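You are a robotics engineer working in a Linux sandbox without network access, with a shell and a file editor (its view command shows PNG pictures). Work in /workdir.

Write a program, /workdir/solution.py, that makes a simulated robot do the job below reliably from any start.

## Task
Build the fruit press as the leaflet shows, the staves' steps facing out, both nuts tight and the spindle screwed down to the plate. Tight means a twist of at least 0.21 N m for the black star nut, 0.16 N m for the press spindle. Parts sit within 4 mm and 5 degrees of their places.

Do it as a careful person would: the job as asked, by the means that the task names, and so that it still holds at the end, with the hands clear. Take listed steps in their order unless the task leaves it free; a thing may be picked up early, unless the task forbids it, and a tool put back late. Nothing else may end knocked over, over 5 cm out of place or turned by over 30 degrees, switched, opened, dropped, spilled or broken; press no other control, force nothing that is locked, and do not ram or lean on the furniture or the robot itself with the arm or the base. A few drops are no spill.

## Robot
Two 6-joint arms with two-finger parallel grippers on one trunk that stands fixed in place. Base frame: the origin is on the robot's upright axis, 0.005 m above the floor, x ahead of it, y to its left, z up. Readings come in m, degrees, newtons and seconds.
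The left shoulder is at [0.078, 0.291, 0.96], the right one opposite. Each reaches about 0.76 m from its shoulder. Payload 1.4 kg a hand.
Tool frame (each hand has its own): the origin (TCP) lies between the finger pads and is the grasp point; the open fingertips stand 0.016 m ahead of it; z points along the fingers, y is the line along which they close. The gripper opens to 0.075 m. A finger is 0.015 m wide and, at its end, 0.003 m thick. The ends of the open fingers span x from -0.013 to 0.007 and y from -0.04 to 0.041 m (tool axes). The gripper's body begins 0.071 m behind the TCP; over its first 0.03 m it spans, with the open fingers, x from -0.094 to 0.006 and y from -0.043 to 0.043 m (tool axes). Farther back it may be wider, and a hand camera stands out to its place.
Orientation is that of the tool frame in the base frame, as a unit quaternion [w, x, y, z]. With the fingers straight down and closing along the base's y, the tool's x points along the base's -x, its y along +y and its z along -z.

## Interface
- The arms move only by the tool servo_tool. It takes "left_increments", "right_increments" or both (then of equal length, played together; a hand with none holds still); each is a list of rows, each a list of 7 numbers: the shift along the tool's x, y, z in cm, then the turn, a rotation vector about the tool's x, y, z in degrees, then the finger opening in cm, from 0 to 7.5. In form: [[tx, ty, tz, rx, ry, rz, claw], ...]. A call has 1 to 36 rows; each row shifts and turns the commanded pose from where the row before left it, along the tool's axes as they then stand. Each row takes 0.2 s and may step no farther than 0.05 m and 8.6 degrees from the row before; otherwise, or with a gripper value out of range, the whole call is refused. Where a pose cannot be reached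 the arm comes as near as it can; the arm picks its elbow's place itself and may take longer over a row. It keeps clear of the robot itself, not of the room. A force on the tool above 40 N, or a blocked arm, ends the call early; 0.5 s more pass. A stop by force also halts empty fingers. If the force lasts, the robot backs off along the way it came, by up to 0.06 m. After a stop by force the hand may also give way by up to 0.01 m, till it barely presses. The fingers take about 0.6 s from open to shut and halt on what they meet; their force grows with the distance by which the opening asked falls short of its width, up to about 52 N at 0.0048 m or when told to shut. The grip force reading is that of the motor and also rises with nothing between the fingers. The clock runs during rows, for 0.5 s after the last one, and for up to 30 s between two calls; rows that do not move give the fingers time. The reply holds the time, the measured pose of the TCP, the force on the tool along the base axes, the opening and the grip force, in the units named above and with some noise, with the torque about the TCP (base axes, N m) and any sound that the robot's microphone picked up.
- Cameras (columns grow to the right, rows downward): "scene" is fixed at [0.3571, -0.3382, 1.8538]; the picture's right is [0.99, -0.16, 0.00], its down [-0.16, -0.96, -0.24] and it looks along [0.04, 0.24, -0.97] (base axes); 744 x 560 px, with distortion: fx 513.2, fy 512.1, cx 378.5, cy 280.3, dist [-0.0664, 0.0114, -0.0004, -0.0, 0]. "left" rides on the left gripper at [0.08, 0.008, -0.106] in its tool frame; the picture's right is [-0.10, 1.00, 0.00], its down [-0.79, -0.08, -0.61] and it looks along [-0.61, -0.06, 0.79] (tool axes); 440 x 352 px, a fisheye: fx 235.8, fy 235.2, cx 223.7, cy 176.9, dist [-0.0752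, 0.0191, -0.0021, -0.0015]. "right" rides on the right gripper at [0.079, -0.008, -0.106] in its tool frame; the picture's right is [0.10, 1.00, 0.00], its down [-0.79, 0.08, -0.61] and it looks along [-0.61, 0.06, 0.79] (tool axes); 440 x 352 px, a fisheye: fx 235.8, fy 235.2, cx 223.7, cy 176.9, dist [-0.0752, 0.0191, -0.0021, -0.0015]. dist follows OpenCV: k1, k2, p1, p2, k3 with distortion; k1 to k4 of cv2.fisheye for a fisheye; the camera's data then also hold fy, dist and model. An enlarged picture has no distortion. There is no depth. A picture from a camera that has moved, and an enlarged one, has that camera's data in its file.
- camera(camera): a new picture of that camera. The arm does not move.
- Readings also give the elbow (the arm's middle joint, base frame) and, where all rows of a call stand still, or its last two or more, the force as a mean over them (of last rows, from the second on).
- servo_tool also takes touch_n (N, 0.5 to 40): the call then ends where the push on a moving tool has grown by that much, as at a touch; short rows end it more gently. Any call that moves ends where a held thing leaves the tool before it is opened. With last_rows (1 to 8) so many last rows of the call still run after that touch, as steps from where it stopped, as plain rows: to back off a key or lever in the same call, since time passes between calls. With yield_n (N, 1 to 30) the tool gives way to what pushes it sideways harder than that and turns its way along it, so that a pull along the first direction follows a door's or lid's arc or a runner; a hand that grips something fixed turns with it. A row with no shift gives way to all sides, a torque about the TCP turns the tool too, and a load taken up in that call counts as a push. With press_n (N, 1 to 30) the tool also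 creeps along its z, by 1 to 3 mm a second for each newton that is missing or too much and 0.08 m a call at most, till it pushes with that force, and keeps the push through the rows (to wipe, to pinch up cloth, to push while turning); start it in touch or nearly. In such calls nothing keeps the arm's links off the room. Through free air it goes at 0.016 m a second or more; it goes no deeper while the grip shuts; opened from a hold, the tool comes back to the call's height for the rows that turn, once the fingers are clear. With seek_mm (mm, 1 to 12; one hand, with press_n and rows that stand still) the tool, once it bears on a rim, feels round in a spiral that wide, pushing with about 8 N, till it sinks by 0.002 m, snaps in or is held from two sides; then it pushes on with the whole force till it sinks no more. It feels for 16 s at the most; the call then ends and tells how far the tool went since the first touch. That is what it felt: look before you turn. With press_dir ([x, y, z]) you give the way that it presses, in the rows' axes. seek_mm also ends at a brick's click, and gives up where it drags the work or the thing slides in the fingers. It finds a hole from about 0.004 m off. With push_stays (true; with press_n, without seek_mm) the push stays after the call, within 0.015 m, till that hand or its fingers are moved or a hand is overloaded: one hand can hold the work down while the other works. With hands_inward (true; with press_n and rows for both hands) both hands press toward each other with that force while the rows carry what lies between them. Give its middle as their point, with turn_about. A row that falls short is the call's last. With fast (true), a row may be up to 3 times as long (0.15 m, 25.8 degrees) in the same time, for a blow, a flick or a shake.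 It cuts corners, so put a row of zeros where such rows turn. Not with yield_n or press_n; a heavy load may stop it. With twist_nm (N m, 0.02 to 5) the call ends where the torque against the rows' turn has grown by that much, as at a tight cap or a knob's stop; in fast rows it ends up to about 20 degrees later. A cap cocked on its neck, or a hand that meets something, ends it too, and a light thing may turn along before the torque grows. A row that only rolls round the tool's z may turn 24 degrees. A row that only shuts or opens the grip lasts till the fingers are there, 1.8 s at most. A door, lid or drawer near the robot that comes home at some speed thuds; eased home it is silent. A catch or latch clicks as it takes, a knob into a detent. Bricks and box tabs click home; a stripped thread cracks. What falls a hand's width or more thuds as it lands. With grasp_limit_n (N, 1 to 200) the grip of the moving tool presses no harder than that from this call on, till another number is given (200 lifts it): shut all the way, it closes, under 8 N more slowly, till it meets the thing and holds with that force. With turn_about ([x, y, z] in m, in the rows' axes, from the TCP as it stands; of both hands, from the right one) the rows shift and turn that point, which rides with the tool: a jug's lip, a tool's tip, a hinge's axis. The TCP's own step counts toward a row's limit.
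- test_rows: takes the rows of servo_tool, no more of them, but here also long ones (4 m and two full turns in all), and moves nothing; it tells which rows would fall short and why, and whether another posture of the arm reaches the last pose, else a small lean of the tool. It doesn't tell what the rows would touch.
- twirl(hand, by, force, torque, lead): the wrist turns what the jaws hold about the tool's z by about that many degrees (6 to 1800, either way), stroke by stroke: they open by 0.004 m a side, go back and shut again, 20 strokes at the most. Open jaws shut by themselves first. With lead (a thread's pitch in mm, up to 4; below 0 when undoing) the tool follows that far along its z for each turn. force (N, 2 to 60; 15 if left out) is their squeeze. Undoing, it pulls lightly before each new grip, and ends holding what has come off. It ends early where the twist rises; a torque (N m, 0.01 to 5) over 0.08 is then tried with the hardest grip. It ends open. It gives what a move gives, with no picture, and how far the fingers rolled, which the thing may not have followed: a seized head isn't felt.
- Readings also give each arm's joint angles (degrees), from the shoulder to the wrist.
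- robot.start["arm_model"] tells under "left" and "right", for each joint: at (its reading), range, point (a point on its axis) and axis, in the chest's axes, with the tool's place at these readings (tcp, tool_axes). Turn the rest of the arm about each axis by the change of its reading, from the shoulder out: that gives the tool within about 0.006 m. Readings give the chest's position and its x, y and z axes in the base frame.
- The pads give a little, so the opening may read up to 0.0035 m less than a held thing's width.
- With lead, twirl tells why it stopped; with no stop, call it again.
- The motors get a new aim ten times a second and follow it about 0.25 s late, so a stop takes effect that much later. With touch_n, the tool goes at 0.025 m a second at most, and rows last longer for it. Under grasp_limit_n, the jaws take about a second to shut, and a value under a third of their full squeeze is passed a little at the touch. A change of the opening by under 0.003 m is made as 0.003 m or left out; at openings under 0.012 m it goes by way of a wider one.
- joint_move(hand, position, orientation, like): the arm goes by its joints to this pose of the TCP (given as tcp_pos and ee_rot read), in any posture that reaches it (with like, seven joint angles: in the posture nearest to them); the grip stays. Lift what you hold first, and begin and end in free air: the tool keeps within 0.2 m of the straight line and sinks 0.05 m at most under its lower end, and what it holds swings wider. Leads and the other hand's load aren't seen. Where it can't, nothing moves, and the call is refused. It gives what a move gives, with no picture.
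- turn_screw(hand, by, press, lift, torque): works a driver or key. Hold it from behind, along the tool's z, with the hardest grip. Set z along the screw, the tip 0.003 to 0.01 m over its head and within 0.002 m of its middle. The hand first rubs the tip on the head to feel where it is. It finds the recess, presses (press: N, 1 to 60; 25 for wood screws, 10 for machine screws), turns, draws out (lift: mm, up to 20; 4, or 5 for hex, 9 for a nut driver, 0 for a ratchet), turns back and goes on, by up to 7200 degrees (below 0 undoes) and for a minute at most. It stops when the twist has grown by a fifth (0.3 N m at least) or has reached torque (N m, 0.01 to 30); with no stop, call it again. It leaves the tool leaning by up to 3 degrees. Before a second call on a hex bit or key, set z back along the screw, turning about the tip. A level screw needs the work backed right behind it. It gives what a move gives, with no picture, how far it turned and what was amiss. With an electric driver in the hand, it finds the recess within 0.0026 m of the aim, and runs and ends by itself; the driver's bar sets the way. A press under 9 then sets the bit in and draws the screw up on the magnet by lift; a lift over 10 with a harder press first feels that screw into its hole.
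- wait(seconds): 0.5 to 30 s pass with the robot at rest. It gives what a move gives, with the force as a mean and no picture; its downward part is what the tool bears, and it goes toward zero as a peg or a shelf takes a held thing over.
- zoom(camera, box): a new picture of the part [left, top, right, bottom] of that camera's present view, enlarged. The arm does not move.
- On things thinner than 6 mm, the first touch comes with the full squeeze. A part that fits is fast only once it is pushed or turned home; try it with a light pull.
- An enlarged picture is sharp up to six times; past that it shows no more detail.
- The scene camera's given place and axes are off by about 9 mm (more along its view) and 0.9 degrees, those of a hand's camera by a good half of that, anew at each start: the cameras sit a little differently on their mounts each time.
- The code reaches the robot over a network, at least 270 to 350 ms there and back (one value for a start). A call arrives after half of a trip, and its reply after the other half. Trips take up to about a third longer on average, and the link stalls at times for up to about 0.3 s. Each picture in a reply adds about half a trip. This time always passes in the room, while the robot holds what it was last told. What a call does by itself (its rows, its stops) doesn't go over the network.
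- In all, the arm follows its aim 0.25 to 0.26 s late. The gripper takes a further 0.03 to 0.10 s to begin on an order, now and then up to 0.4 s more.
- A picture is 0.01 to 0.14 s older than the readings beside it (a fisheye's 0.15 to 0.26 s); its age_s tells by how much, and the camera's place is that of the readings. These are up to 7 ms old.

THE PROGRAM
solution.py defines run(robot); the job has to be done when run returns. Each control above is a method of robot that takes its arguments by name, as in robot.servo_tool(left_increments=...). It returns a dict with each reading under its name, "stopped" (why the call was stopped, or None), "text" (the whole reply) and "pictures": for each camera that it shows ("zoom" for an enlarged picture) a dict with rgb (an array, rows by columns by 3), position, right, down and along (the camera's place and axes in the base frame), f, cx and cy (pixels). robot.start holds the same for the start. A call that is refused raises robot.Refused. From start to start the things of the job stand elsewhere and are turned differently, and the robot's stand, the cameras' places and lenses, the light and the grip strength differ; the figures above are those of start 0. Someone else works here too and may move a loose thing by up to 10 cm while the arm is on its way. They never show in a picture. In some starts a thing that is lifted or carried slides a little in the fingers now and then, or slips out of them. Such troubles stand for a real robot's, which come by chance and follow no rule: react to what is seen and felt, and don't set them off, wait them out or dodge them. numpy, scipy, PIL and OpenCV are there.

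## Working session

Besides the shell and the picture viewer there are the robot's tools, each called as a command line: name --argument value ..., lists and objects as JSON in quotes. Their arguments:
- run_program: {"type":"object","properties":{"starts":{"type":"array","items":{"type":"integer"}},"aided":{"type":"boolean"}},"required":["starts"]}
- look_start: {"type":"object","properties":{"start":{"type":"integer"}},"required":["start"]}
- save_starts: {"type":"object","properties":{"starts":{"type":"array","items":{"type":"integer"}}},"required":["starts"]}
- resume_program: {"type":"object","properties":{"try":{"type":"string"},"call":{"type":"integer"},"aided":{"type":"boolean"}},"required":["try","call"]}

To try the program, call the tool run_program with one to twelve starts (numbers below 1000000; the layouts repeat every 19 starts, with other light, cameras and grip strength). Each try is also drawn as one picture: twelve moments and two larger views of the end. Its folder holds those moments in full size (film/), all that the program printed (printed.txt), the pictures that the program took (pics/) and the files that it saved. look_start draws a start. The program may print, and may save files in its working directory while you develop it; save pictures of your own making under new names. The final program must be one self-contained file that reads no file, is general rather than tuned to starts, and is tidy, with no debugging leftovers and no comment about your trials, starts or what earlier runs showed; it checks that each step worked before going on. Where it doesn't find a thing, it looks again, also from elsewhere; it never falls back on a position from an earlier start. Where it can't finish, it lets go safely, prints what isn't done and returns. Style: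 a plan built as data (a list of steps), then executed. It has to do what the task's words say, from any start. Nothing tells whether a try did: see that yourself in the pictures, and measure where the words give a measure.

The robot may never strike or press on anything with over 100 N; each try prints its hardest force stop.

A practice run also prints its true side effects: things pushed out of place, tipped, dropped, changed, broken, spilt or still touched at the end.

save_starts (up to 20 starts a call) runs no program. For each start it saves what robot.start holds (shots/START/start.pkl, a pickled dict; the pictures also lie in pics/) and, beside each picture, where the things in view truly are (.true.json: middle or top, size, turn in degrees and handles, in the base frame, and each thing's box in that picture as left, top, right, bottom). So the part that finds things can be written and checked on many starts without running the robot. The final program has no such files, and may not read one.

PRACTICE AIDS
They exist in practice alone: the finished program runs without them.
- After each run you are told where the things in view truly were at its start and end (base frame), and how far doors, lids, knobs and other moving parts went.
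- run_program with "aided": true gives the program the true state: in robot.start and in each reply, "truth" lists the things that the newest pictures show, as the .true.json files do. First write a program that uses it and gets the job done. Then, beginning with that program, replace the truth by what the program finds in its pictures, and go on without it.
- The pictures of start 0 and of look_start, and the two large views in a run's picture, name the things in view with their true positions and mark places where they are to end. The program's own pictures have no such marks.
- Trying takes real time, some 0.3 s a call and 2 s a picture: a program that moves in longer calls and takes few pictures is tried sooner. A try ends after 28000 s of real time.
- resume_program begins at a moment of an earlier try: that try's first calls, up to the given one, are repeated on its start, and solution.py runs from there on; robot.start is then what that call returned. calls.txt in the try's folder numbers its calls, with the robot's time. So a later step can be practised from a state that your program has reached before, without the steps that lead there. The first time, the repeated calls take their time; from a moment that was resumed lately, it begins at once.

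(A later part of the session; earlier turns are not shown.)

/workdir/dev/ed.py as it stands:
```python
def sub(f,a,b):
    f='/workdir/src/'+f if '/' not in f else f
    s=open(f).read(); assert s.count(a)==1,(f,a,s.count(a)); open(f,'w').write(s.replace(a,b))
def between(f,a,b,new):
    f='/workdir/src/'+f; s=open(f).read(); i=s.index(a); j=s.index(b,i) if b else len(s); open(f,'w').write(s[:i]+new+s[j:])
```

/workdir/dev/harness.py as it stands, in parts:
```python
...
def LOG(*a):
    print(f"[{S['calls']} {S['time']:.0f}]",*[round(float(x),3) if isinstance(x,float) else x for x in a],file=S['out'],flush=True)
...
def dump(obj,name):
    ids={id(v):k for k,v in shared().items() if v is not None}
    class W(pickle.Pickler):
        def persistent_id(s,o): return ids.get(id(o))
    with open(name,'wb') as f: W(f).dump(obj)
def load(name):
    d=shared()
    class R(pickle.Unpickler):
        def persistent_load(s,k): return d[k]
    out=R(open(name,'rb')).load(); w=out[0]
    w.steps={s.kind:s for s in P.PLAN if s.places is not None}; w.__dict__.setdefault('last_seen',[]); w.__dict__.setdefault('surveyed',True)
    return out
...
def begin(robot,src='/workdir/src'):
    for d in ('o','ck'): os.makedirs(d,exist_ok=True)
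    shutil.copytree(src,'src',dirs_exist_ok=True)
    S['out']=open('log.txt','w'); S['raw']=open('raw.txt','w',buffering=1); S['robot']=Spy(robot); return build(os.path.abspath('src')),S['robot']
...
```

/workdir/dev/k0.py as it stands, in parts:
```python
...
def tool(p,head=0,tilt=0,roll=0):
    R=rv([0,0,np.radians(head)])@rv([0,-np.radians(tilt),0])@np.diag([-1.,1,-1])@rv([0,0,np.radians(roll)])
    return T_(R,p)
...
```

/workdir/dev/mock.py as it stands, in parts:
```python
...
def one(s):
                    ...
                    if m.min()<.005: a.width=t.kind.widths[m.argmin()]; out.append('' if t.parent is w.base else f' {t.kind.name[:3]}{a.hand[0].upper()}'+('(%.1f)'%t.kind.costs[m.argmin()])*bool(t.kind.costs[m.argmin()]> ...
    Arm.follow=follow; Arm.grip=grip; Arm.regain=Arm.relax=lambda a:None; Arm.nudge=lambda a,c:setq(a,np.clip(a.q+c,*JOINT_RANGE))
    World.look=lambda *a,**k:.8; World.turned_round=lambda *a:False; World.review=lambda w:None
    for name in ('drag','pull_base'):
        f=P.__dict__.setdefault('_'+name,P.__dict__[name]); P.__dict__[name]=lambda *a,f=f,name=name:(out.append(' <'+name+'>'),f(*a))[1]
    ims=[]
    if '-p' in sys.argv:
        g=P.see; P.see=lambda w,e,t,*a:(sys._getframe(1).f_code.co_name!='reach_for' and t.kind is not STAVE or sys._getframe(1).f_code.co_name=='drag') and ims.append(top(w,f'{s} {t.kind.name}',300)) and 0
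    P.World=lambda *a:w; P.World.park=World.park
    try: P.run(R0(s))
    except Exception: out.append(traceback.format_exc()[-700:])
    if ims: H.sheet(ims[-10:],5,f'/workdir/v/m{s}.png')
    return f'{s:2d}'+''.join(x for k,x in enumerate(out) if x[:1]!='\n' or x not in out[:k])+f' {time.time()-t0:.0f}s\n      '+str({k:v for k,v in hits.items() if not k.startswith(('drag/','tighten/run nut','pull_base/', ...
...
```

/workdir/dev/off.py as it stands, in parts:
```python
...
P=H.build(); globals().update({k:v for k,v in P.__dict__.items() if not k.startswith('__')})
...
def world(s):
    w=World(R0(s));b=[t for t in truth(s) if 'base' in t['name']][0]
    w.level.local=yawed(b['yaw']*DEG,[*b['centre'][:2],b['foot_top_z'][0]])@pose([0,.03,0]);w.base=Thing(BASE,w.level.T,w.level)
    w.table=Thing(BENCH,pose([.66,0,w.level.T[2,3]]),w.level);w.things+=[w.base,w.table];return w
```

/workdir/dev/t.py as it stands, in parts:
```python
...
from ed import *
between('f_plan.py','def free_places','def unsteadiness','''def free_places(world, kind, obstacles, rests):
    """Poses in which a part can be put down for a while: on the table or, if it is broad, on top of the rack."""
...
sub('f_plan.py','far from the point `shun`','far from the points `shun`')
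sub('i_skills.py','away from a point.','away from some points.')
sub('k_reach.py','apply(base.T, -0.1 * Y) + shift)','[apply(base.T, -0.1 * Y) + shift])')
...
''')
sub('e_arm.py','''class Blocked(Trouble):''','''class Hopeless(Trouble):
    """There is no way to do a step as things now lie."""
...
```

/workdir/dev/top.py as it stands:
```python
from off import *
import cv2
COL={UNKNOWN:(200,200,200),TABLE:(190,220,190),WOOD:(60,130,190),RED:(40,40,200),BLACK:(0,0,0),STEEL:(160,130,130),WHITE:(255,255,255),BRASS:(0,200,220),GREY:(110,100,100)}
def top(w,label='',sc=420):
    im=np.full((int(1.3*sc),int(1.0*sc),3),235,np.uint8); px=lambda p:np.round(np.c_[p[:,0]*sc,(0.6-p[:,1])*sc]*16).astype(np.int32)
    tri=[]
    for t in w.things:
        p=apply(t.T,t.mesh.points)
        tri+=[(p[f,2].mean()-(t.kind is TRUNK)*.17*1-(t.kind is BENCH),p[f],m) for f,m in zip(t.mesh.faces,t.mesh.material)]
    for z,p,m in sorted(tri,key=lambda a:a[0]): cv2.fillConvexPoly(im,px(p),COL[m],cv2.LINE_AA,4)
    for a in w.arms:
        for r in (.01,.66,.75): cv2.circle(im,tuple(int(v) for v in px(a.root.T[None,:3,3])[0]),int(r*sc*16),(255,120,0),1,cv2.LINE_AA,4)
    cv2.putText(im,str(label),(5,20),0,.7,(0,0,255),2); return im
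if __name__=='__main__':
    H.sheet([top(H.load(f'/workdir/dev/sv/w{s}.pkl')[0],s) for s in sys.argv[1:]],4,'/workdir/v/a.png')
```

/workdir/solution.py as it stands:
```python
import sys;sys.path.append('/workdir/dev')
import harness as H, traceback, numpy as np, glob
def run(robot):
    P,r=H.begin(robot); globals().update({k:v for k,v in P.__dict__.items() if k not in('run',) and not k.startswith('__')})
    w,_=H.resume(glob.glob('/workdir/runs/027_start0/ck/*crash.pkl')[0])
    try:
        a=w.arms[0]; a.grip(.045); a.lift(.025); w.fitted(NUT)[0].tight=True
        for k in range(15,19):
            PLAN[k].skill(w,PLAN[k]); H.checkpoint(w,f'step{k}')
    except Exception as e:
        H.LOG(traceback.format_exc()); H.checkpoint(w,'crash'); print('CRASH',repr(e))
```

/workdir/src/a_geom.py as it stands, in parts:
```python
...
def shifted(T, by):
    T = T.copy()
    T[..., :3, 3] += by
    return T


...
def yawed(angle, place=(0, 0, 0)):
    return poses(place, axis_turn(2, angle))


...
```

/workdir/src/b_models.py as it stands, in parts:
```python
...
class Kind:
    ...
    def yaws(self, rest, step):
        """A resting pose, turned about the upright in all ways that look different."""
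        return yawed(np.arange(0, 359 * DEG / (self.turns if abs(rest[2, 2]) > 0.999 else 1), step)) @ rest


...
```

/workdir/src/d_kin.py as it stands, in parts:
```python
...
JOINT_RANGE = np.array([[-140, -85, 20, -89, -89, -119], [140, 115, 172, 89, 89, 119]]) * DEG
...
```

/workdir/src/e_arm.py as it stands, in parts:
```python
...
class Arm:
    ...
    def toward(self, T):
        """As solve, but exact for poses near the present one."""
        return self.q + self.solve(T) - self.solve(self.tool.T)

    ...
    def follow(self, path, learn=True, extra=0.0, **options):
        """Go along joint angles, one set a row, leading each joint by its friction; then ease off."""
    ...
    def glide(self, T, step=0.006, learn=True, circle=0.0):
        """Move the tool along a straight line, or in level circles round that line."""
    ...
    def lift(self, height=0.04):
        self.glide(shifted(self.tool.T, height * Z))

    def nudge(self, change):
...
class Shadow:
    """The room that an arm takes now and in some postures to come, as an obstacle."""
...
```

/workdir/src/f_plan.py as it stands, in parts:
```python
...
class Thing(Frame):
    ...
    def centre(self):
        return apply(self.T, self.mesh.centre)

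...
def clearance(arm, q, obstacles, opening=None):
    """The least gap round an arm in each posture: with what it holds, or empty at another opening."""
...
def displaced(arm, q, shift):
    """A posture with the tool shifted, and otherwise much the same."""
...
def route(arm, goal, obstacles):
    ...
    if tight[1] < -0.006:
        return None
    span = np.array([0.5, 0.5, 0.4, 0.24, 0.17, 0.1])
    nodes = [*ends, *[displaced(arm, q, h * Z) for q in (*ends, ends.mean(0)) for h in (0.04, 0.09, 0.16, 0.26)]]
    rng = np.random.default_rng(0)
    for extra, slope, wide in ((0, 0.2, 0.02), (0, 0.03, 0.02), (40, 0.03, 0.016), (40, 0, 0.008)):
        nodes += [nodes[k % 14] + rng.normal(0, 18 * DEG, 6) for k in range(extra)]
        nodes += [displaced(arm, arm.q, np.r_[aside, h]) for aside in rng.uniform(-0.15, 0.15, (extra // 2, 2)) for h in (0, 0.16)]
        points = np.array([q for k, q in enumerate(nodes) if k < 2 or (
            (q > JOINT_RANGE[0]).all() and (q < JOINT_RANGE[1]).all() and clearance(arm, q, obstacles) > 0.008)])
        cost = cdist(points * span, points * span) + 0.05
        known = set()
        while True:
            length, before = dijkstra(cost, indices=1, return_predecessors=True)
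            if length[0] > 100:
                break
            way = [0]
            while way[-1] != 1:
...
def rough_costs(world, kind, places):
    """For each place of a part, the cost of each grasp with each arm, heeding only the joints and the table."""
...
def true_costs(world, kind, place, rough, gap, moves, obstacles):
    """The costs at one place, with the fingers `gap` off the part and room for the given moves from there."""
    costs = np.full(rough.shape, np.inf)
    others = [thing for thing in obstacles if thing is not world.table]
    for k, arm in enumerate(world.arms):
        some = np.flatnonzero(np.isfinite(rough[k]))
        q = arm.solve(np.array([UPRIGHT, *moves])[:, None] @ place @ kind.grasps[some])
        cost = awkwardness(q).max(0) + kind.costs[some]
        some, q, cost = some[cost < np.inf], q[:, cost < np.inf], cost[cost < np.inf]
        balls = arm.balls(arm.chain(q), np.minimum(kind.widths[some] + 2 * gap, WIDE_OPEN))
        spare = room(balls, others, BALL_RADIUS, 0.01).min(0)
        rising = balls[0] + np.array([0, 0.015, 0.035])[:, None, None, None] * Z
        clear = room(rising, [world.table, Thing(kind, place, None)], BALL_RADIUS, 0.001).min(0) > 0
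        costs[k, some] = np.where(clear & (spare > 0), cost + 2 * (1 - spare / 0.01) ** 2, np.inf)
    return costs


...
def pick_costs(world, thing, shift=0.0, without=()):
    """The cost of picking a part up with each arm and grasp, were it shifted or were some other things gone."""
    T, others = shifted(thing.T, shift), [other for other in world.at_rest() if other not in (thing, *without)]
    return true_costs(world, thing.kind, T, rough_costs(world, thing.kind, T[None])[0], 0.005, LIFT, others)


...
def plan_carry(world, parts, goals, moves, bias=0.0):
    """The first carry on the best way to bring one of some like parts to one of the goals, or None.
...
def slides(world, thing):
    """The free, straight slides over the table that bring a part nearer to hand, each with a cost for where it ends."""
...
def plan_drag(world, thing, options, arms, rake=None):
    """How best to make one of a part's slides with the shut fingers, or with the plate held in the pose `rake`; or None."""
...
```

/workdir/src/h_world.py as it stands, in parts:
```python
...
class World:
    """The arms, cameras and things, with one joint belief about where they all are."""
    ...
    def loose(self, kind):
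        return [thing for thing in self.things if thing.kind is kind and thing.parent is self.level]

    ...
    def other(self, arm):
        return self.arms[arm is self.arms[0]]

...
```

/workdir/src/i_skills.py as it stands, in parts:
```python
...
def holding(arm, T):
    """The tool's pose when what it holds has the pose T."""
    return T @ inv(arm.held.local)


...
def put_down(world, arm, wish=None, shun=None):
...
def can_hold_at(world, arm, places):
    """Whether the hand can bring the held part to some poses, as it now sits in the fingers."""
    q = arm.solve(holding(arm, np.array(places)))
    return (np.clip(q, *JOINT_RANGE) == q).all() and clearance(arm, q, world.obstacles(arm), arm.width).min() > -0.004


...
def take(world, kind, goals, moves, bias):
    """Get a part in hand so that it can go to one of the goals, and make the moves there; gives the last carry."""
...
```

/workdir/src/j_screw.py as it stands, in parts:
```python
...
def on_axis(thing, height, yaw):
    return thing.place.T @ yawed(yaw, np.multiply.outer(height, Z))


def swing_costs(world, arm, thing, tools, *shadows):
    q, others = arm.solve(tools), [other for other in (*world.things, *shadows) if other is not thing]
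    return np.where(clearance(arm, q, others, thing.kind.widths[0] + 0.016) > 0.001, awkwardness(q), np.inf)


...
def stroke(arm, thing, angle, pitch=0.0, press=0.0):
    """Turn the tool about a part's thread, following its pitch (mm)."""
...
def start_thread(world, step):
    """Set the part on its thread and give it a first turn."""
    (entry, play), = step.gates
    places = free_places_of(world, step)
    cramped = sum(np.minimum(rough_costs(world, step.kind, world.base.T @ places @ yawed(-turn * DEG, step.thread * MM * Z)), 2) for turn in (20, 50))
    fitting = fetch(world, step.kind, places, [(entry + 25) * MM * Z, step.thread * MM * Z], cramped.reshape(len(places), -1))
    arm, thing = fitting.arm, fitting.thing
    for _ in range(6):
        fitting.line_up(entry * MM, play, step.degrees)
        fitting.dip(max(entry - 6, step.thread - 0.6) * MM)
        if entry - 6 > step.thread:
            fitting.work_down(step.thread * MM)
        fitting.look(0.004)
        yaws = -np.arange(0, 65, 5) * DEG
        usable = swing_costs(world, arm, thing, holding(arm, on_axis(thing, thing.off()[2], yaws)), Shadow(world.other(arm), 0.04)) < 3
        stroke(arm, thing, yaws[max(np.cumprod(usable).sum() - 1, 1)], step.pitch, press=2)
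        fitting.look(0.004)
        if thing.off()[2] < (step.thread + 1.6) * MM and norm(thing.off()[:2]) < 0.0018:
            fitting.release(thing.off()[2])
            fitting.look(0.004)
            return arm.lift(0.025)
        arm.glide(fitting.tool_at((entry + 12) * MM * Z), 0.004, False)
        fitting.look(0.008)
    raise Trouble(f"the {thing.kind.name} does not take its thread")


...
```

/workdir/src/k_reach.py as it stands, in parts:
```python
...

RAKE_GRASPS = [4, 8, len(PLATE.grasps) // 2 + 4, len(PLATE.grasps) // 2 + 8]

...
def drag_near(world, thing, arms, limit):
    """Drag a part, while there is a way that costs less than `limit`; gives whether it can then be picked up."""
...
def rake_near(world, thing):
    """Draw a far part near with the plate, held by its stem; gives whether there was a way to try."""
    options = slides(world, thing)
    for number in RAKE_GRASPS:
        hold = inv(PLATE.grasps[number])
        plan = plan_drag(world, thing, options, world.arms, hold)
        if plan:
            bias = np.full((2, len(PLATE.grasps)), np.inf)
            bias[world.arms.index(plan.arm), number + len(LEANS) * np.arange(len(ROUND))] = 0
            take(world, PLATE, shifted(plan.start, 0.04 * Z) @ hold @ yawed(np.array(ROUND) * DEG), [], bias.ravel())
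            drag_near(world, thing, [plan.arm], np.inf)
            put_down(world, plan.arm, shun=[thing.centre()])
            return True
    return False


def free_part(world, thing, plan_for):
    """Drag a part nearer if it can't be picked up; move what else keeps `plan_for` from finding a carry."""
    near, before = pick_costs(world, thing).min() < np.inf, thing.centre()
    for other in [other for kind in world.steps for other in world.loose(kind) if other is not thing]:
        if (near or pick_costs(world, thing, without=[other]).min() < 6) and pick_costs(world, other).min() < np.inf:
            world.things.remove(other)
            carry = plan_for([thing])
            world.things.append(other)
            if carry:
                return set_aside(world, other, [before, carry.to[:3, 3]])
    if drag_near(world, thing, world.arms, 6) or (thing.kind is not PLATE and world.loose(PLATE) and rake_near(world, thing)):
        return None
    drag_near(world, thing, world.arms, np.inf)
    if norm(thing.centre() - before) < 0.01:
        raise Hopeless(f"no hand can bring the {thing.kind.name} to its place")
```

```bash
cd /workdir && cat src/h_world.py
```

```text
# ---------------------------------------------------------------- what is known of the room

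STOCK = [(RACK, 1), (BAR, 1), (PLATE, 1), (HOLDER, 1), (BLACK_HOOP, 1), (STAVE, 8), (CUP, 1), (STEEL_HOOP, 1),
         (SPINDLE, 1), (NUT, 2)]


class World:
    """The arms, cameras and things, with one joint belief about where they all are."""

    def __init__(self, robot, plan):
        self.robot, self.belief = robot, Belief()
        self.steps = {step.kind: step for step in plan if step.places is not None}
        self.last_seen, self.surveyed = [], False
        self.arms = [Arm(robot, hand, self.belief) for hand in HANDS]
        self.eye = Eye(robot, "scene", Frame(camera_pose(robot.start["pictures"]["scene"])))
        self.belief.loosen(self.eye.frame, (7, 7, 14), 0.7)
        self.level = Frame(pose(0.74 * Z))
        self.things = [Thing(TRUNK, pose(), None)]
        self.table = self.base = self.leaflet = None
        self.parking = {arm: self.parking_posture(arm) for arm in self.arms}

    def parking_posture(self, arm):
        """A folded posture, turned outward till the arm hides little from the scene camera."""
        postures = np.array([(yaw * np.sign(arm.root.T[1, 3]), -22, 100, 70, 0, 0) for yaw in (60, 80, 100, 115, 130)]) * DEG
        spots, lens = grid(np.linspace(0.25, 0.8, 8), np.linspace(-0.65, 0.55, 14), [0.75]), self.eye.frame.T[:3, 3]
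        lines = (spots + np.linspace(0, 1, 25)[:, None, None] * (lens - spots)).reshape(-1, 3)
        hidden = [(cdist(lines, balls) < BALL_RADIUS).any(1).sum() for balls in arm.balls(arm.chain(postures), WIDE_OPEN)]
        return postures[np.argmin(hidden + 3 * np.arange(len(postures)))]

    def loose(self, kind):
        return [thing for thing in self.things if thing.kind is kind and thing.parent is self.level]

    def fitted(self, kind):
        return [thing for thing in self.things if thing.kind is kind and thing.parent is self.base]

    def at_rest(self):
        return [thing for thing in self.things if all(thing is not arm.held for arm in self.arms)]

    def reach(self, point):
        return min(norm((point - arm.root.T[:3, 3])[:2]) for arm in self.arms)

    def other(self, arm):
        return self.arms[arm is self.arms[0]]

    def obstacles(self, arm):
        return [thing for thing in self.things if thing is not arm.held]

    def move(self, arm, q, alone=False):
        """Bring an arm to a posture, parking the other one first if it is in the way."""
        other = self.other(arm)
        way = route(arm, q, [*self.obstacles(arm), Shadow(other)])
        if not alone and (way is None or clearance(arm, q, [Shadow(other)]) < 0.015) and self.make_way(other):
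            way = route(arm, q, [*self.obstacles(arm), Shadow(other)])
        if way is None:
            raise Blocked(f"the {arm.hand} arm finds no free way")
        arm.travel(way)
        if np.abs(arm.q - q).max() > 6 * DEG:
            raise Stopped(f"the {arm.hand} arm did not get where it was sent")

    def make_way(self, arm, alone=True):
        """Park an arm; gives whether it had to move."""
        away = norm(arm.q - self.parking[arm]) > 0.1 and not arm.held
        if away:
            self.move(arm, self.parking[arm], alone)
        return away

    def move_any(self, options, alone=False):
        """Make the first of some moves (arm, posture) for which there is a way; gives its arm, or None."""
        for arm, q in itertools.islice(options, 8):
            with contextlib.suppress(Blocked):
                self.move(arm, q, alone)
                return arm
        return None

    def park(self):
        for arm in sorted(self.arms, key=lambda arm: -arm.tool.T[2, 3]):
            self.make_way(arm, alone=False)

    def pictures(self, eyes, points, margin=0.012):
        views = [view for view in (eye.at(points, margin) for eye in eyes) if view]
        for view in views:
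            view.blockers = [body for arm in self.arms for body in arm.bodies]
        return views

    def frozen(self, views):
        """Make views independent of the arms' further moves."""
        blockers = [Frame(inv(self.level.T) @ body.T, self.level, body.mesh) for arm in self.arms for body in arm.bodies]
        for view in views:
            view.camera, view.blockers = Frame(inv(self.level.T) @ view.camera.T, self.level), blockers
        return views

    def look(self, eyes, bodies, reach=0.006, tries=1, regions=None):
        """Take pictures of some things and update the belief; gives how well the worst of them agrees."""
        regions = regions or [np.vstack([body.skin() for body in bodies])]
        views = [view for points in regions for view in self.pictures(eyes, points, 0.006 + reach)]
        return best_fit(self.belief, views, bodies, self.things, reach, tries)

    def hidden(self, target, place, blockers):
        """The share of the lines of sight to the surroundings of a point that are cut off."""
        ends = target + 0.015 * np.array([X, Y, -X, -Y, Z, 3 * Z])[:, None]
        lines = ends + np.linspace(0.045, max(norm(place - target) - 0.06, 0.05), 30)[:, None] * unit(place - ends)
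        return (room(lines, blockers, enough=0.005) < 0.002).mean()

    def peer(self, target, arms, distance, avoid=()):
        """Bring the camera of the handiest arm to where it looks down on a point, away from earlier viewpoints."""
        options = []
        for arm in arms:
            for q, place in zip(*viewpoints(arm, target, self.obstacles(arm), distance * np.array([1, 1.3, 1.7]), (-40, 0, 40))):
                way = unit(place - target)
                again = sum(np.exp(-norm(way - unit(old - target)) ** 2 / 0.3) for old in avoid)
                options.append((awkwardness(q) + 4 * norm(place - target) + 0.2 * norm(q - arm.q) + 3 * again - 3 * way[2], arm, q, place))
        options.sort(key=first)
        return self.move_any((arm, q) for _, arm, q, place in options if self.hidden(target + 0.04 * Z, place, self.things) < 0.5)

    def watch(self, arm, target, postures=()):
        """Have the other hand's camera see where an arm works from the side; gives the cameras to use."""
        other, own = self.other(arm), unit(arm.eye.frame.T[:3, 3] - target)
        blockers, busy = [*self.obstacles(arm), Shadow(arm, 0)], Shadow(arm, 0.06, postures)

        def cost(place):
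            return 3 * (unit(place - target) @ own) ** 4 + 4 * norm(place - target)

        q, places = viewpoints(other, target, [*self.things, busy], (0.24, 0.3, 0.38, 0.48, 0.6), (-40, 0, 40))
        costs = np.array([cost(place) for place in places]) + 0.5 * awkwardness(q) + 0.05 * norm(q - other.q, axis=1)
        options = sorted((costs[k] + 3 * self.hidden(target, places[k], blockers), k) for k in np.argsort(costs)[:120])
        here = other.eye.frame.T[:3, 3]
        staying = cost(here) + 3 * self.hidden(target, here, blockers) - 0.5
        if not other.eye.faces(target) or clearance(other, other.q, [busy]) < -0.01:
            staying = np.inf
        moves = [(other, q[k]) for total, k in options[:7] if total < staying]
        self.move_any(moves + [(other, self.parking[other])] * bool(staying == np.inf), alone=True)
        LOG("  watch", staying, options[:1], norm(other.eye.frame.T[:3, 3] - target), unit(other.eye.frame.T[:3, 3] - target) @ own)  # DEV
        return [arm.eye, other.eye, self.eye]

    def work_area(self, round_point=None, radius=0.24):
        points = apply(self.table.T, grid(np.linspace(-0.36, 0.15, 18), np.linspace(-0.64, 0.64, 44), [0.0, 0.09]))
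        return points if round_point is None else points[norm((points - round_point)[:, :2], axis=1) < radius]

    def locate_base(self, evidence, table, frame, height_doubt):
        """Move a frame that carries the base till the base agrees with the scene camera's pictures."""
        best = 0, self.belief.save()
        guesses = [guess for start in range(0, 360, 90)
                   for guess in evidence.candidates(BASE, [UPRIGHT], 2, table, (start + np.arange(0, 90, 7.5)) * DEG)]
        for _, T in sorted(guesses, key=first, reverse=True):
            frame.put(shifted(T, (frame.T - T)[2, 3] * Z), frame.parent)
            before = self.belief.reset(frame, (15, 15, height_doubt), (0, 0, 5)).save()
            best = max(best, (self.look([self.eye], [self.base], 0.025, 2), self.belief.save()), key=first)
            self.belief.restore(before)
            if best[0] > GOOD_FIT:
                break
        self.belief.restore(best[1])
        if best[0] < POOR_FIT:
            raise Trouble("the press's base is nowhere to be seen")

    def find_furniture(self):
        for arm in self.arms:
            arm.travel([displaced(arm, arm.q, 0.1 * Z), self.parking[arm]])
        evidence = Evidence([self.eye.zoom((0, 0), self.eye.size)], self.level.T[2, 3])
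        table = evidence.table()
        self.base = Thing(BASE, shifted(self.level.T, 1.8 * MM * Z), self.level)
        self.locate_base(evidence, table, self.level, 12)
        self.table = Thing(BENCH, shifted(table, (self.level.T - table)[2, 3] * Z), self.level)
        self.things[1:] = [self.base, self.table]
        views = self.frozen(evidence.views)
        yaws = bearing(table[:3, 0]) + np.arange(-130, -49, 5) * DEG
        guesses = [shifted(T, (self.level.T - T)[2, 3] * Z) for _, T in evidence.candidates(LEAFLET, [UPRIGHT], 3, table, yaws)]
        self.leaflet = max((self.try_pose(LEAFLET, T, views, 0.04) for T in guesses), key=lambda option: option[0].quality)[1]
        self.things.append(self.leaflet)

    def try_pose(self, kind, T, views, reach, tilt=0.0, instead=None):
        """Fit a supposed thing, maybe instead of a known one, to frozen views, leaving the belief alone."""
        thing, belief = Thing(kind, T, self.level), Belief()
        turn = min(reach / kind.mesh.radius / DEG, 25)
        belief.loosen(thing, (reach / MM, reach / MM, tilt), (tilt, tilt, turn), pose(thing.centre()))
        for view in views:
            belief.loosen(view.camera, 0, 0.05 / norm(view.camera.T[:3, 3] - T[:3, 3]))
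        return fit(belief, views, [thing], [other for other in self.things if other is not instead], reach, 160)[thing], thing

    def ways_round(self, kind, T, views, tilt, instead=None):
        """Fit a supposed thing as given, and then in the ways round that look much the same."""
        others = [T @ flip for flip in kind.flips if (T @ flip)[2, 2] > -0.7]
        return [self.try_pose(kind, turned, views, 0.004, tilt, instead) for turned in (T, *others)]

    def turned_round(self, eyes, thing):
        """Whether new pictures show a part the other way round than believed; the belief is put right."""
        if not thing.kind.flips:
            return False
        options = self.ways_round(thing.kind, thing.T, self.frozen(self.pictures(eyes, thing.skin())), 2, thing)
        result, likeliest = max(options, key=lambda option: support(option[0]))
        LOG("  ways round", [round(support(option[0])) for option in options])  # DEV
        if support(result) < 1.1 * max(support(options[0][0]), 10):
            return False
        thing.put(likeliest.T, thing.parent)
        self.belief.reset(thing, 1.5, 2, pose(thing.centre()))
        return True

    def missing(self, kind):
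        return dict(STOCK)[kind] - sum(thing.kind is kind for thing in self.things)

    def seats(self, kind):
        """The poses in which a kind of part can stand in its rack or holder, or sit on the press."""
        places = self.base.T @ self.steps[kind].places[::1 + kind.turns // 24 * 23] if kind in self.steps else []
        return [*[thing.T @ seat for thing in self.things for seat in SEATS.get((kind, thing.kind), ())], *places]

    def classify(self, thing):
        """Count a part as fitted if it sits at one of its places on the press, and else as loose."""
        if thing.kind in self.steps:
            step, local = self.steps[thing.kind], inv(self.base.T) @ thing.T
            thing.place = Frame(min(step.places, key=lambda T: norm(twist(inv(T) @ local) * np.repeat([1, 0.01], 3))), self.base)
            fitted = thing.sits_well(thread=step.thread)
            thing.put(thing.T, self.base if fitted else self.level)
            thing.tight = thing.tight and thing.sits_well()

    def fit_table(self, views):
        self.things.remove(self.table)
        self.table.local = self.try_pose(BENCH, self.table.T, views, 0.03)[1].local
        self.things.append(self.table)

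    def clear_views(self, views, thing, most=6):
        """The views that show a supposed thing best, from different sides."""
        skin, options, chosen = thing.skin(), [], []
        for view in views:
            uv = view.project(skin)
            if view.inside(uv).mean() > 0.5:
                others = [body for body in (*self.things, *view.blockers) if body is not self.table and view.overlap(body, thing)]
                depth = apply(inv(view.camera.T), skin)[:, 2]
                shown = (view.inside(uv) & (Rendering(view, others).cast(uv)[1] > depth)).mean()
                options.append([shown * np.sqrt(min(view.f / depth.mean(), 2000)), unit(view.camera.T[:3, 3] - skin[0]), view])
        while options and len(chosen) < most:
            options.sort(key=first)
            _, way, view = options.pop()
            chosen.append(view)
            for option in options:
                option[0] *= 1 - 0.8 * np.exp(-norm(option[1] - way) ** 2 / 0.1)
        return chosen

    def recognise(self, kind, T, views, evidence):
        """Fit a supposed thing; gives its merit, from edges and colours, and the thing."""
        views = self.clear_views(views, Thing(kind, T, None))
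        tilt = 0 if T[2, 2] > 0.99 and T[2, 3] < self.level.T[2, 3] + MM else 7
        options = [self.try_pose(kind, T, views, 0.007, tilt)]
        for turn in (45, 90, 135) if kind is STAVE and not tilt else ():
            if max(result.quality for result, _ in options) < GOOD_FIT:
                options.append(self.try_pose(kind, T @ yawed(turn * DEG), views, 0.007))
        T = max(options, key=lambda option: option[0].quality)[1].T
        result, thing = max(self.ways_round(kind, T, views, tilt), key=lambda option: support(option[0]))
        colour = evidence.score(kind, thing.T)
        LOG("   cand", kind.name, T[:3, 3], round(T[2, 2], 1), colour, *result)  # DEV
        return (result.count > 25) * min(result.quality, (result.quality + colour) * 0.62), thing

    def take_stock(self, views, thorough=False):
        """Add the missing things that frozen views show: upright, fallen or, if thorough, lying on other things."""
        evidence = Evidence(views, self.level.T[2, 3])
        evidence.explain([thing for thing in self.things if thing is not self.table], views)
        for stage, (kind, _) in itertools.product(range(2 + thorough), STOCK):
            while self.missing(kind):
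                sets = tumbled(kind) if stage == 2 else [kind.rests[stage:1 + 9 * stage] or kind.rests]
                guesses = [guess for rests in sets for guess in evidence.candidates(kind, rests, self.missing(kind) + 1 + stage % 2, self.table.T)]
                guesses += sorted(((evidence.score(kind, T), T) for T in self.seats(kind)), key=first)[-self.missing(kind) - 1:]
                options, found = [self.recognise(kind, T, views, evidence) for score, T in sorted(guesses, key=first)[-20:] if score > 0.1], []
                for merit, thing in sorted(options, key=first, reverse=True):
                    self.classify(thing)
                    if merit > FAIR_FIT and self.missing(kind) and self.plausible(thing):
                        found.append(thing)
                        self.things.append(thing)
                        self.may_have_moved(thing, 1.5, 3)
                if not found:
                    break
                evidence.explain(found, views)

    def plausible(self, thing):
        """Whether a supposed thing rests on something and isn't inside anything."""
        points = np.vstack([thing.skin(), thing.centre()])
        if thing.parent is self.base:
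            return room(points, self.fitted(thing.kind)) > -0.003
        solid = [other for other in self.things if other.kind not in (BENCH, LEAFLET) and (thing.kind, other.kind) not in SEATS]
        return room(points, solid) > -0.003 and room(points, self.things) < 0.005

    def may_have_moved(self, thing, mm, degrees):
        """Add doubt about where a thing stands; only one that lies askew may also have tilted."""
        askew = bool(thing.T[2, 2] < 0.9999)
        self.belief.loosen(thing, (mm, mm, 0.2 + askew), (2 * askew, 2 * askew, degrees), pose(thing.centre()))

    def search(self):
        """Look for missing parts: round where they were last seen, and then all over the table."""
        spots = apply(self.table.T, grid((-0.29, -0.06), np.linspace(-0.5, 0.5, 6), [0.02]))
        for target in [*self.last_seen, *sorted(spots, key=norm)]:
            if not any(map(self.missing, self.steps)):
                break
            views, places = [], []
            while len(places) < 2 and (arm := self.peer(target, self.arms, 0.33, places)):
                places.append(arm.eye.frame.T[:3, 3])
                views += self.frozen(arm.eye.tiles(self.work_area(target)))
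            self.park()
            self.take_stock(views + self.frozen(self.eye.tiles(self.work_area())), thorough=True)
            LOG("  searched", target, len(places), [kind.name for kind in self.steps if self.missing(kind)])  # DEV
            CHECKPOINT(self, "search", views)  # DEV
        self.last_seen = []

    def forget(self, thing):
        if thing is not self.base:
            self.things.remove(thing)
            self.last_seen.append(np.r_[thing.centre()[:2], self.level.T[2, 3] + 0.04])

    def check(self, things):
        """Look closely at some things that stand together, and forget those that aren't there."""
        arm = self.peer(np.mean([thing.centre() for thing in things], 0), self.arms, 0.26)
        for thing in things:
            self.may_have_moved(thing, *((1, 1.5) if thing.parent is self.base else (4, 8)))
            if self.look([self.eye, *([arm.eye] if arm else [])], [thing, self.base][:1 + (thing.parent is self.base)], 0.008, 4) > 0.5:
                self.classify(thing)
            else:
                self.forget(thing)
            LOG("  checked", thing.kind.name, thing in self.things, thing.parent is self.base, thing.place and thing.off() / np.repeat([MM, DEG], 3))  # DEV

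    def review(self):
        """See whether everything still is where it is believed to be, and search for what isn't."""
        self.may_have_moved(self.base, 1, 0.5)
        if self.look([self.eye], [self.base], 0.008, 2) < FAIR_FIT:
            self.park()
            self.may_have_moved(self.base, 10, 5)
            if self.look([self.eye], [self.base], 0.025, 4) < FAIR_FIT:
                self.locate_base(Evidence([self.eye.zoom((0, 0), self.eye.size)], self.level.T[2, 3]), self.table.T, self.base, 0)
        views = self.frozen(self.eye.tiles(self.work_area()))
        for thing in [thing for thing in self.things if thing.kind in dict(STOCK)]:
            result, seen = self.try_pose(thing.kind, thing.T, views, 0.004, instead=thing)
            if result.count > 60 and (result.quality < 0.5 or norm(seen.centre() - thing.centre()) > 0.006):
                LOG("  suspect", thing.kind.name, *result, (seen.centre() - thing.centre()) / MM)  # DEV
                self.check([thing])
        self.search()

    def calibrate(self, arm):
        """Learn where a hand's camera sits and how far the joints' readings are off; gives views of the table."""
        for opening, reach in ((WIDE_OPEN, 0.014), (0.025, 0.004), (WIDE_OPEN, 0.003)):
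            arm.grip(opening)
            tips = np.vstack([apply(finger.T, finger.mesh.points[:16]) for finger in arm.fingers])
            best_fit(self.belief, [arm.eye.at(tips, 0.015)], arm.fingers, [arm.tool], reach, 3 if reach > 0.01 else 1)
        target, seen, views = apply(self.base.T, (0, -0.01, 0.07)), [], []
        for attempt in range(10):
            q, place = viewpoints(arm, target, [*self.things, Shadow(self.other(arm), 0.04)], (0.33, 0.42, 0.52), (-50, 0, 50) if seen else (0,))
            high = arm.balls(arm.chain(q), WIDE_OPEN)[..., 2].min(1) > self.base.T[2, 3] + (0.24 if len(seen) > 2 else 0.28)
            q, place = q[high], place[high]
            fresh = cdist(q * [1.5, 1, 1, 1.5, 1.5, 0.6], np.array(seen) * [1.5, 1, 1, 1.5, 1.5, 0.6]).min(1) if seen else -np.abs(q[:, 4:]).sum(1)
            self.move_any((arm, posture) for posture in q[np.argsort(awkwardness(q) + 2 * norm(place - target, axis=1) - fresh)])
            seen.append(arm.q)
            reach = np.clip(2 * self.belief.doubt(self.base, arm.eye.frame), 0.006, 0.05)
            quality = self.look([arm.eye], [self.base], reach, 8)
            LOG("  cal", arm.hand, arm.q / DEG, reach / MM, quality, arm.offsets() / DEG)  # DEV
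            if attempt > 2 and quality > POOR_FIT:
                views.append(self.frozen(arm.eye.tiles(self.work_area(target, 0.36))))
            if len(views) == 3:
                return sum(views, [])
        raise Trouble(f"the {arm.hand} hand's camera does not recognise the base")

    def survey(self):
        self.find_furniture()
        views = []
        for arm in self.arms:
            views += self.calibrate(arm)
            side = np.sign((inv(self.table.T) @ arm.root.T)[1, 3] - (inv(self.table.T) @ self.other(arm).root.T)[1, 3])
            for aside in (0.2, 0.38):
                target = apply(self.table.T, (-0.2, (inv(self.table.T) @ self.base.T)[1, 3] + aside * side, 0.03))
                if self.peer(target, [arm], 0.34):
                    views += self.frozen(arm.eye.tiles(self.work_area(target)))
            self.park()
        self.look([self.eye], [self.base])
        views += self.frozen(self.eye.tiles(self.work_area()))
        CHECKPOINT(self, "survey", views)  # DEV
        self.fit_table(views)
        self.take_stock(views)
        self.surveyed = True
```

```bash
cd /workdir/dev && python - <<'E'
from ed import *
sub('e_arm.py','''        self.glide(shifted(self.tool.T, height * Z))
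''','''        """Go straight up; at the end of the arm's reach, as straight as it can."""
        goal = shifted(self.tool.T, height * Z)
        if in_range(self.toward(goal)):
            return self.glide(goal)
        return self.follow([displaced(self, self.q, part * height * Z) for part in np.linspace(0.15, 1.2, 8)])
''')
sub('i_skills.py','(np.clip(q, *JOINT_RANGE) == q).all() and clearance','in_range(q) and clearance')
sub('j_screw.py','''        usable = swing_costs(world, arm, thing, holding(arm, on_axis(thing, thing.off()[2], yaws)), Shadow(world.other(arm), 0.04)) < 3
        stroke(arm, thing, yaws[max(np.cumprod(usable).sum() - 1, 1)], step.pitch, press=2)
''','''        costs = swing_costs(world, arm, thing, holding(arm, on_axis(thing, thing.off()[2], yaws)), Shadow(world.other(arm), 0.04))
        stroke(arm, thing, yaws[np.cumprod(costs[1:] < max(3, costs[0] + 1)).sum()], step.pitch, press=2)
''')
E
cat ../src/d_kin.py; cat off.py; timeout 500 python mock.py -v 8 2>&1 | grep -v "gripped\|in hand" | tail -30 | cut -c1-200
```

```text
# ---------------------------------------------------------------- kinematics, in the frame of an arm's shoulder

SHOULDER = {"left": np.array([0.06, 0.3, 0.957]), "right": np.array([0.06, -0.3, 0.957])}
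READING_ROOT = {hand: pose([*place[:2], 0.96]) for hand, place in SHOULDER.items()}
MIRROR = {"left": np.array([-1, 1, 1, 1, -1, -1]), "right": np.ones(6)}
READING_ZERO = np.array([0, 0, 0, 0, 90, 0]) * DEG
JOINT_RANGE = np.array([[-140, -85, 20, -89, -89, -119], [140, 115, 172, 89, 89, 119]]) * DEG
OFFSET, UPPER, FORE, FORE_BEND, WRIST = 0.02, 0.264, 0.25225, 13.76 * DEG, 0.074
TCP = np.array([0.044, 0, 0.1663])
JOINT_AXES = (2, 1, 1, 1, 0, 2)
JOINT_PLACES = np.array([0 * Z, OFFSET * X, UPPER * Z, FORE * rot(-FORE_BEND * Y)[:, 2], WRIST * Z, 0 * Z])


def links(q):
    """The poses of the six links and of the tool."""
    T, out = np.eye(4), []
    for axis, place, angle in zip(JOINT_AXES, JOINT_PLACES, np.moveaxis(q, -1, 0)):
        T = T @ poses(place, axis_turn(axis, angle))
        out.append(T)
    return np.array(out + [T @ pose(TCP)])


def forward(q):
    return links(q)[-1]


def jacobian(chain, point):
    """How a point that rides on the tool shifts and turns with each joint."""
    axes = chain[range(6), :3, JOINT_AXES]
    return np.c_[np.cross(axes, point - chain[:6, :3, 3]), axes].T


def inverse(T):
    """Joint angles for tool poses; a pose out of reach gives a straight elbow, which is out of range."""
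    R = T[..., :3, :3]
    centre = T[..., :3, 3] - R @ TCP
    yaw = bearing(centre)
    R = axis_turn(2, -yaw) @ R
    total = np.arctan2(R[..., 0, 2], R[..., 2, 2]) % (2 * np.pi)
    swing = -np.arcsin(np.clip(R[..., 1, 2], -1, 1))
    roll = np.arctan2(R[..., 1, 0], R[..., 1, 1])
    out = norm(centre[..., :2], axis=-1) - OFFSET - WRIST * np.sin(total)
    up = centre[..., 2] - WRIST * np.cos(total)
    bend = np.arccos(np.clip((out ** 2 + up ** 2 - UPPER ** 2 - FORE ** 2) / (2 * UPPER * FORE), -1, 1))
    shoulder = np.arctan2(out, up) - np.arctan2(FORE * np.sin(bend), UPPER + FORE * np.cos(bend))
    elbow = bend + FORE_BEND
    return np.stack([yaw, shoulder, elbow, total - shoulder - elbow, swing, roll], -1)


def awkwardness(q):
    """A cost that grows toward the joints' ends, and is infinite where too little room is left to steer."""
    room = np.minimum(q - JOINT_RANGE[0], JOINT_RANGE[1] - q) / DEG
    cost = (np.maximum(1 - room / [30, 30, 30, 20, 45, 25], 0) ** 2 * [1, 1, 4, 1, 3, 1]).sum(-1)
    return np.where((room > [3, 3, 4, 4, 10, 4]).all(-1), cost, np.inf)


def weight_torque(q):
    chain = links(q)
    masses = ((1, 1.3, JOINT_PLACES[2] / 2), (2, 1.0, JOINT_PLACES[3] / 2), (3, 0.45, JOINT_PLACES[4] / 2),
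              (5, 1.15, (0.007, 0, 0.066)))
    return sum(-9.81 * mass * jacobian(chain, apply(chain[k], at))[2] * (np.arange(6) <= k) for k, mass, at in masses)


def read_pose(reading, hand):
    w, x, y, z = reading[hand + "_ee_rot"]
    return pose(reading[hand + "_tcp_pos"], Rotation.from_quat([x, y, z, w]).as_matrix())


def read_joints(reading, hand):
    """The motors' angles, sharpened with the finer readings of the tool's and the elbow's places."""
    q = (np.delete(reading[hand + "_joint angles"], 2) * DEG - READING_ZERO) * MIRROR[hand]
    chain, T = READING_ROOT[hand] @ links(q), read_pose(reading, hand)
    tool, elbow = chain[6, :3, 3], chain[2, :3, 3]
    J = np.vstack([jacobian(chain, tool), jacobian(chain, elbow)[:3] * (np.arange(6) < 2), np.eye(6)])
    miss = np.r_[T[:3, 3] - tool, rotvec(T[:3, :3] @ chain[6, :3, :3].T), reading[hand + "_elbow"] - elbow, np.zeros(6)]
    weight = 1 / np.repeat([0.1, 0.9, 0.3, 0.6, 0.6], 3)
    return q + np.linalg.lstsq(J * weight[:, None], miss * weight, rcond=None)[0]
"""an ideal world for trying plans without the simulator"""
import sys;sys.path.append('/workdir/dev')
import harness as H, pickle, json, numpy as np, time
P=H.build(); globals().update({k:v for k,v in P.__dict__.items() if not k.startswith('__')})
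def truth(s):
    T={}
    for c in ('scene','left','right'):
        for t in json.load(open(f'/workdir/shots/{s}/pics/000_{c}.true.json'))['things']: T[(t['name'],tuple(t['centre']))]=t
    return list(T.values())
class R0:
    Refused=KeyError
    def __init__(s,n): s.start=pickle.load(open(f'/workdir/shots/{n}/start.pkl','rb'))
def world(s):
    w=World(R0(s));b=[t for t in truth(s) if 'base' in t['name']][0]
    w.level.local=yawed(b['yaw']*DEG,[*b['centre'][:2],b['foot_top_z'][0]])@pose([0,.03,0]);w.base=Thing(BASE,w.level.T,w.level)
    w.table=Thing(BENCH,pose([.66,0,w.level.T[2,3]]),w.level);w.things+=[w.base,w.table];return w
  plan cup 0.05 [np.int64(0), np.int64(6)] right 68 lean 42 2
 8 cupRFile "/workdir/src/i_skills.py", line 297, in slide_in
    fitting = fetch(world, step.kind, step.places, [before + 0.04 * Z, before])
  File "/workdir/src/i_skills.py", line 161, in fetch
    carry = take(world, kind, world.base.T @ places, [pose(world.base.T[:3, :3] @ shift) for shift in shifts], bias)
  File "/workdir/src/i_skills.py", line 151, in take
    pick_up(world, carry.arm, carry.thing, carry.grasp)
    ~~~~~~~^^^^^^^^^^^^^^^^^^^^^^^^^^^^^^^^^^^^^^^^^^^^
  File "/workdir/src/i_skills.py", line 76, in pick_up
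    arm.lift()
    ~~~~~~~~^^
  File "/workdir/src/e_arm.py", line 202, in lift
    if in_range(self.toward(goal)):
       ^^^^^^^^
NameError: name 'in_range' is not defined
 0s
      {}
```

```bash
cd /workdir/dev && python - <<'E'
from ed import *
sub('d_kin.py','''def awkwardness(q):''','''def in_range(q):
    return (np.clip(q, *JOINT_RANGE) == q).all()


def awkwardness(q):''')
sub('f_plan.py','''if k < 2 or (
            (q > JOINT_RANGE[0]).all() and (q < JOINT_RANGE[1]).all() and clearance(arm, q, obstacles) > 0.008)])''','''if k < 2 or (in_range(q) and clearance(arm, q, obstacles) > 0.008)])''')
E
timeout 500 python mock.py -v -p 8 2>&1 | grep -v "gripped\|in hand" | tail -30 | cut -c1-200
```

```text
  drag left True 8.700734842627547 4.564908218376814 [-80.   138.56   0.  ] -20 78 75 26 -32 [-23.43  89.38  36.46 -23.36  19.96  78.12]
TROUBLE stave 8 in its pocket, step outward no hand can bring the plate to its place ['run:82', 'insert_stave:291', 'insert:281', 'fetch:161', 'take:148', 'free_part:97', 'rake_near:80', 'take:148', '
  base shift [0. 0. 0.] 50.0 0
  base shift [-41.13  15.64   0.  ] 50.0 0
  base shift [-43.77   4.47   0.  ] 54.0 1
  base shift [-43.44  -7.01   0.  ] 54.0 1
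  base shift [-40.14 -18.02   0.  ] 54.0 1
  base shift [-34.11 -27.79   0.  ] 54.0 1
  base shift [-25.75 -35.67   0.  ] 54.0 1
  base shift [-15.64 -41.13   0.  ] 54.0 1
  base shift [ -4.47 -43.77   0.  ] inf 2
  base shift [  7.01 -43.44   0.  ] inf 1
  drag left True 8.997063438481725 3.34947966160249 [-150.35   54.72    0.  ] -10 78 100 17 -32 [-26.09  96.7   25.88 -20.41   6.78 100.17]
  drag left True 8.702757263628868 4.564721085538377 [-80.   138.56   0.  ] -20 78 75 26 -32 [-23.43  89.67  36.47 -23.35  19.73  78.09]
TROUBLE stave 8 in its pocket, step outward no hand can bring the plate to its place ['run:82', 'insert_stave:291', 'insert:281', 'fetch:161', 'take:148', 'free_part:97', 'rake_near:80', 'take:148', '
  base shift [0. 0. 0.] 50.0 0
  base shift [-41.13  15.64   0.  ] 50.0 0
  base shift [-43.77   4.47   0.  ] 54.0 1
  base shift [-43.44  -7.01   0.  ] 54.0 1
  base shift [-40.14 -18.02   0.  ] 54.0 1
  base shift [-34.11 -27.79   0.  ] 54.0 1
  base shift [-25.75 -35.67   0.  ] 54.0 1
  base shift [-15.64 -41.13   0.  ] 54.0 1
  base shift [ -4.47 -43.77   0.  ] inf 2
  base shift [  7.01 -43.44   0.  ] inf 1
  drag left True 8.997063438481772 3.34947966160249 [-150.35   54.72    0.  ] -10 78 100 17 -32 [-26.09  96.7   25.88 -20.41   6.78 100.17]
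  drag left True 8.702757263628865 4.564721085538374 [-80.   138.56   0.  ] -20 78 75 26 -32 [-23.43  89.67  36.47 -23.35  19.73  78.09]
TROUBLE stave 8 in its pocket, step outward no hand can bring the plate to its place ['run:82', 'insert_stave:291', 'insert:281', 'fetch:161', 'take:148', 'free_part:97', 'rake_near:80', 'take:148', '
 8 cupR staL staL staR staL staR staL staR staL(1.6) staR Not done: stave 8 in its pocket, step outward; the black hoo 226s
      {}
```

```bash
cd /workdir/dev && python - <<'E'
from ed import *
sub('/workdir/dev/mock.py','''    P.World=lambda *a:w;''','''    if '-t' in sys.argv:
        def halt(w,t): H.dump((w,t,0),f'/workdir/dev/sv/t{s}.pkl'); raise ValueError
        P.rake_near=halt
    P.World0=World; World.__qualname__='World0'; P.World=lambda *a:w;''')
E
timeout 500 python mock.py -t 8 15 2>&1 | tail -3 | cut -c1-200
cat > t.py <<'E'
from off import *
from top import top
P.World0=World
P.LOG=lambda *a:print(*a)
for s in map(int,sys.argv[1:]):
    w,t,_=H.load(f'sv/t{s}.pkl'); print(t.kind.name,t.centre())
    pl=w.loose(PLATE)[0]; print('plate',pl.centre(),[norm((pl.centre()-a.root.T[:3,3])[:2]) for a in w.arms])
    pc=pick_costs(w,pl)
    for k in (0,1): print('pick leans',k,np.round(pc[k].reshape(-1,len(LEANS)).min(0),1))
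    options=slides(w,t)
    for number in RAKE_GRASPS+[6,10,12]:
        hold=inv(PLATE.grasps[number]); plan=plan_drag(w,t,options,w.arms,hold)
        print(number,plan and plan.cost)
        if plan:
            bias=np.full((2,len(PLATE.grasps)),np.inf); bias[w.arms.index(plan.arm),number+len(LEANS)*np.arange(len(ROUND))]=0
            goals=shifted(plan.start,.04*Z)@hold@yawed(np.array(ROUND)*DEG)
            c=plan_carry(w,[pl],goals,[],bias.ravel()); print('   carry',c and (c.arm.hand,c.grasp,c.goal))
            r=rough_costs(w,PLATE,goals); print('   goal rough',(r.reshape(len(goals),-1)+bias.ravel()).min())
    import cv2; cv2.imwrite(f'/workdir/v/t{s}.png',top(w,str(s),600))
E
python t.py 8 15 | grep -v "  drag\|  plan"
```

```text
ValueError
 34s
      {}
stave [ 0.81 -0.01  0.78]
plate [ 0.32 -0.23  0.78] [np.float64(0.5946090904284362), np.float64(0.2659617036830268)]
pick leans 0 [inf inf inf inf inf inf inf inf inf 1.3 0.  0.  0.  0.  0.  0.  0.  2.5 inf]
pick leans 1 [0.  0.  0.  0.  0.  0.  0.  0.  0.  0.  0.  0.  0.  0.1 0.3 0.6 1.2 6.2 inf]
4 8.700734842627547
   carry None
   goal rough 0.20171871361721314
8 10.08292505884864
   carry None
   goal rough 0.5895324955279919
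460 7.302325729633093
   carry None
   goal rough 2.8202380267161358
464 7.692070381453998
   carry None
   goal rough 2.752796442740592
6 9.440461212705998
   carry None
   goal rough 0.6940695294304824
10 6.771781584040658
   carry None
   goal rough 0.013392667456991346
12 7.439683951288909
   carry None
   goal rough 0.0
black hoop [0.76 0.06 0.74]
plate [ 0.32 -0.19  0.78] [np.float64(0.5572643063509568), np.float64(0.275691581258207)]
pick leans 0 [0.6 1.  6.6 inf inf inf inf inf 0.2 0.  0.  0.  0.  0.  0.  0.  0.  2.5 inf]
pick leans 1 [0.  0.  0.  0.  0.  0.  0.  0.  0.  0.  0.  0.  0.  0.1 0.4 0.8 1.4 inf inf]
4 5.891285812364143
   carry None
   goal rough 0.017810256619813444
8 5.672640174656259
   carry ('left', np.int64(388), np.int64(4))
   goal rough 0.0
460 5.769842270417485
   carry None
   goal rough 2.5169505129536365
464 5.672640174656259
   carry ('left', np.int64(844), np.int64(6))
   goal rough 2.5
6 5.672640174656259
   carry ('left', np.int64(314), None)
   goal rough 0.0
10 5.672640174656259
   carry ('left', np.int64(390), np.int64(4))
   goal rough 0.0
12 5.672640174656259
   carry ('left', np.int64(316), np.int64(7))
   goal rough 0.0
```

```bash
cd /workdir/dev && python - <<'E'
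from ed import *
sub('f_plan.py','[:, None, None, None] * Z\n','[:, None, None, None] * Z * bool(moves)\n')
sub('k_reach.py','RAKE_GRASPS = [4, 8, len(PLATE.grasps) // 2 + 4, len(PLATE.grasps) // 2 + 8]','RAKE_GRASPS = [4, 7, 10, 12, len(PLATE.grasps) // 2 + 4, len(PLATE.grasps) // 2 + 8]')
between('k_reach.py','''    options = slides(world, thing)
    for number in RAKE''','def free_part','''    options = slides(world, thing)
    plans = [(plan_drag(world, thing, options, world.arms, inv(PLATE.grasps[number])), number) for number in RAKE_GRASPS]
    for plan, number in sorted(filter(first, plans), key=lambda option: option[0].cost + PLATE.costs[option[1]] / 5):
        bias = np.full((2, len(PLATE.grasps)), np.inf)
        bias[world.arms.index(plan.arm), number + len(LEANS) * np.arange(len(ROUND))] = 0
        goals = shifted(plan.start, 0.04 * Z) @ inv(PLATE.grasps[number]) @ yawed(np.array(ROUND) * DEG)
        if plan_carry(world, world.loose(PLATE), goals, [], bias.ravel()):
            take(world, PLATE, goals, [], bias.ravel())
            drag_near(world, thing, [plan.arm], np.inf)
            put_down(world, plan.arm, shun=[thing.centre()])
            return True
    return False


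''')
E
cat > runner.py <<'E'
import sys;sys.path.append('/workdir/dev')
import harness as H, traceback
def run(robot):
    P,r=H.begin(robot)
    P.print=H.LOG
    try: P.run(r)
    except Exception: H.LOG(traceback.format_exc()); print(traceback.format_exc()[-400:])
E
cp runner.py ../solution.py
timeout 570 python mock.py 8 15 14 16 17 4 2>&1 | cut -c1-400
```

```text
 8 cupR staL staL staR staL staR staL staR staL(1.6) staR plaL <drag> staL staR plaL <drag> blaL blaR steR plaR croL(1.0) nutL nutR spiR The press is built. 165s
      {'put_down/take rack': -5, 'work_down/start_thread crossbar': -3, 'start_thread/run crossbar': -6}
15 cupL staL staR staR staL staL staL staL staL staR plaL plaL <drag> blaL blaL steR plaL croR(3.1) croR nutR nutL spiR spiR The press is built. 61s
      {'put_down/take rack': -5, 'work_down/start_thread crossbar': -3, 'start_thread/run crossbar': -5}
14 cupR staR staL staL staR staL staL staR staL staR(1.6) staL staR blaL blaL steR steR plaR croR(2.4) nutR nutL spiR The press is built. 44s
      {'lift/pick_up rack': -11, 'lift/pick_up spindle holder': -15, 'work_down/start_thread crossbar': -3, 'start_thread/run crossbar': -5}
16 cupR staR staR staL staL staR staL staL staR(1.6) staL staR blaL blaL steR plaR croR(2.4) nutR nutR spiR The press is built. 45s
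      {'work_down/start_thread crossbar': -3, 'start_thread/run crossbar': -6}
17 cupR staL staR staR staL staR staR staL staR staL(1.6) staR blaL blaR steR plaL croR(2.4) nutR nutR spiR The press is built. 38s
      {'work_down/start_thread crossbar': -3, 'start_thread/run crossbar': -5}
 4 cupR staL staR staR staR staR staL staR staL staL staR blaL steR steR plaR croR(2.4) nutR nutL
    !the nut does not take its thread['run:82', 'start_thread:64'] nutL spiR The press is built. 44s
      {'lift/pick_up rack': -13, 'range start_thread/run': 7, 'start_thread/run base': -5, 'start_thread/run crossbar': -9, 'work_down/start_thread crossbar': -3}
```

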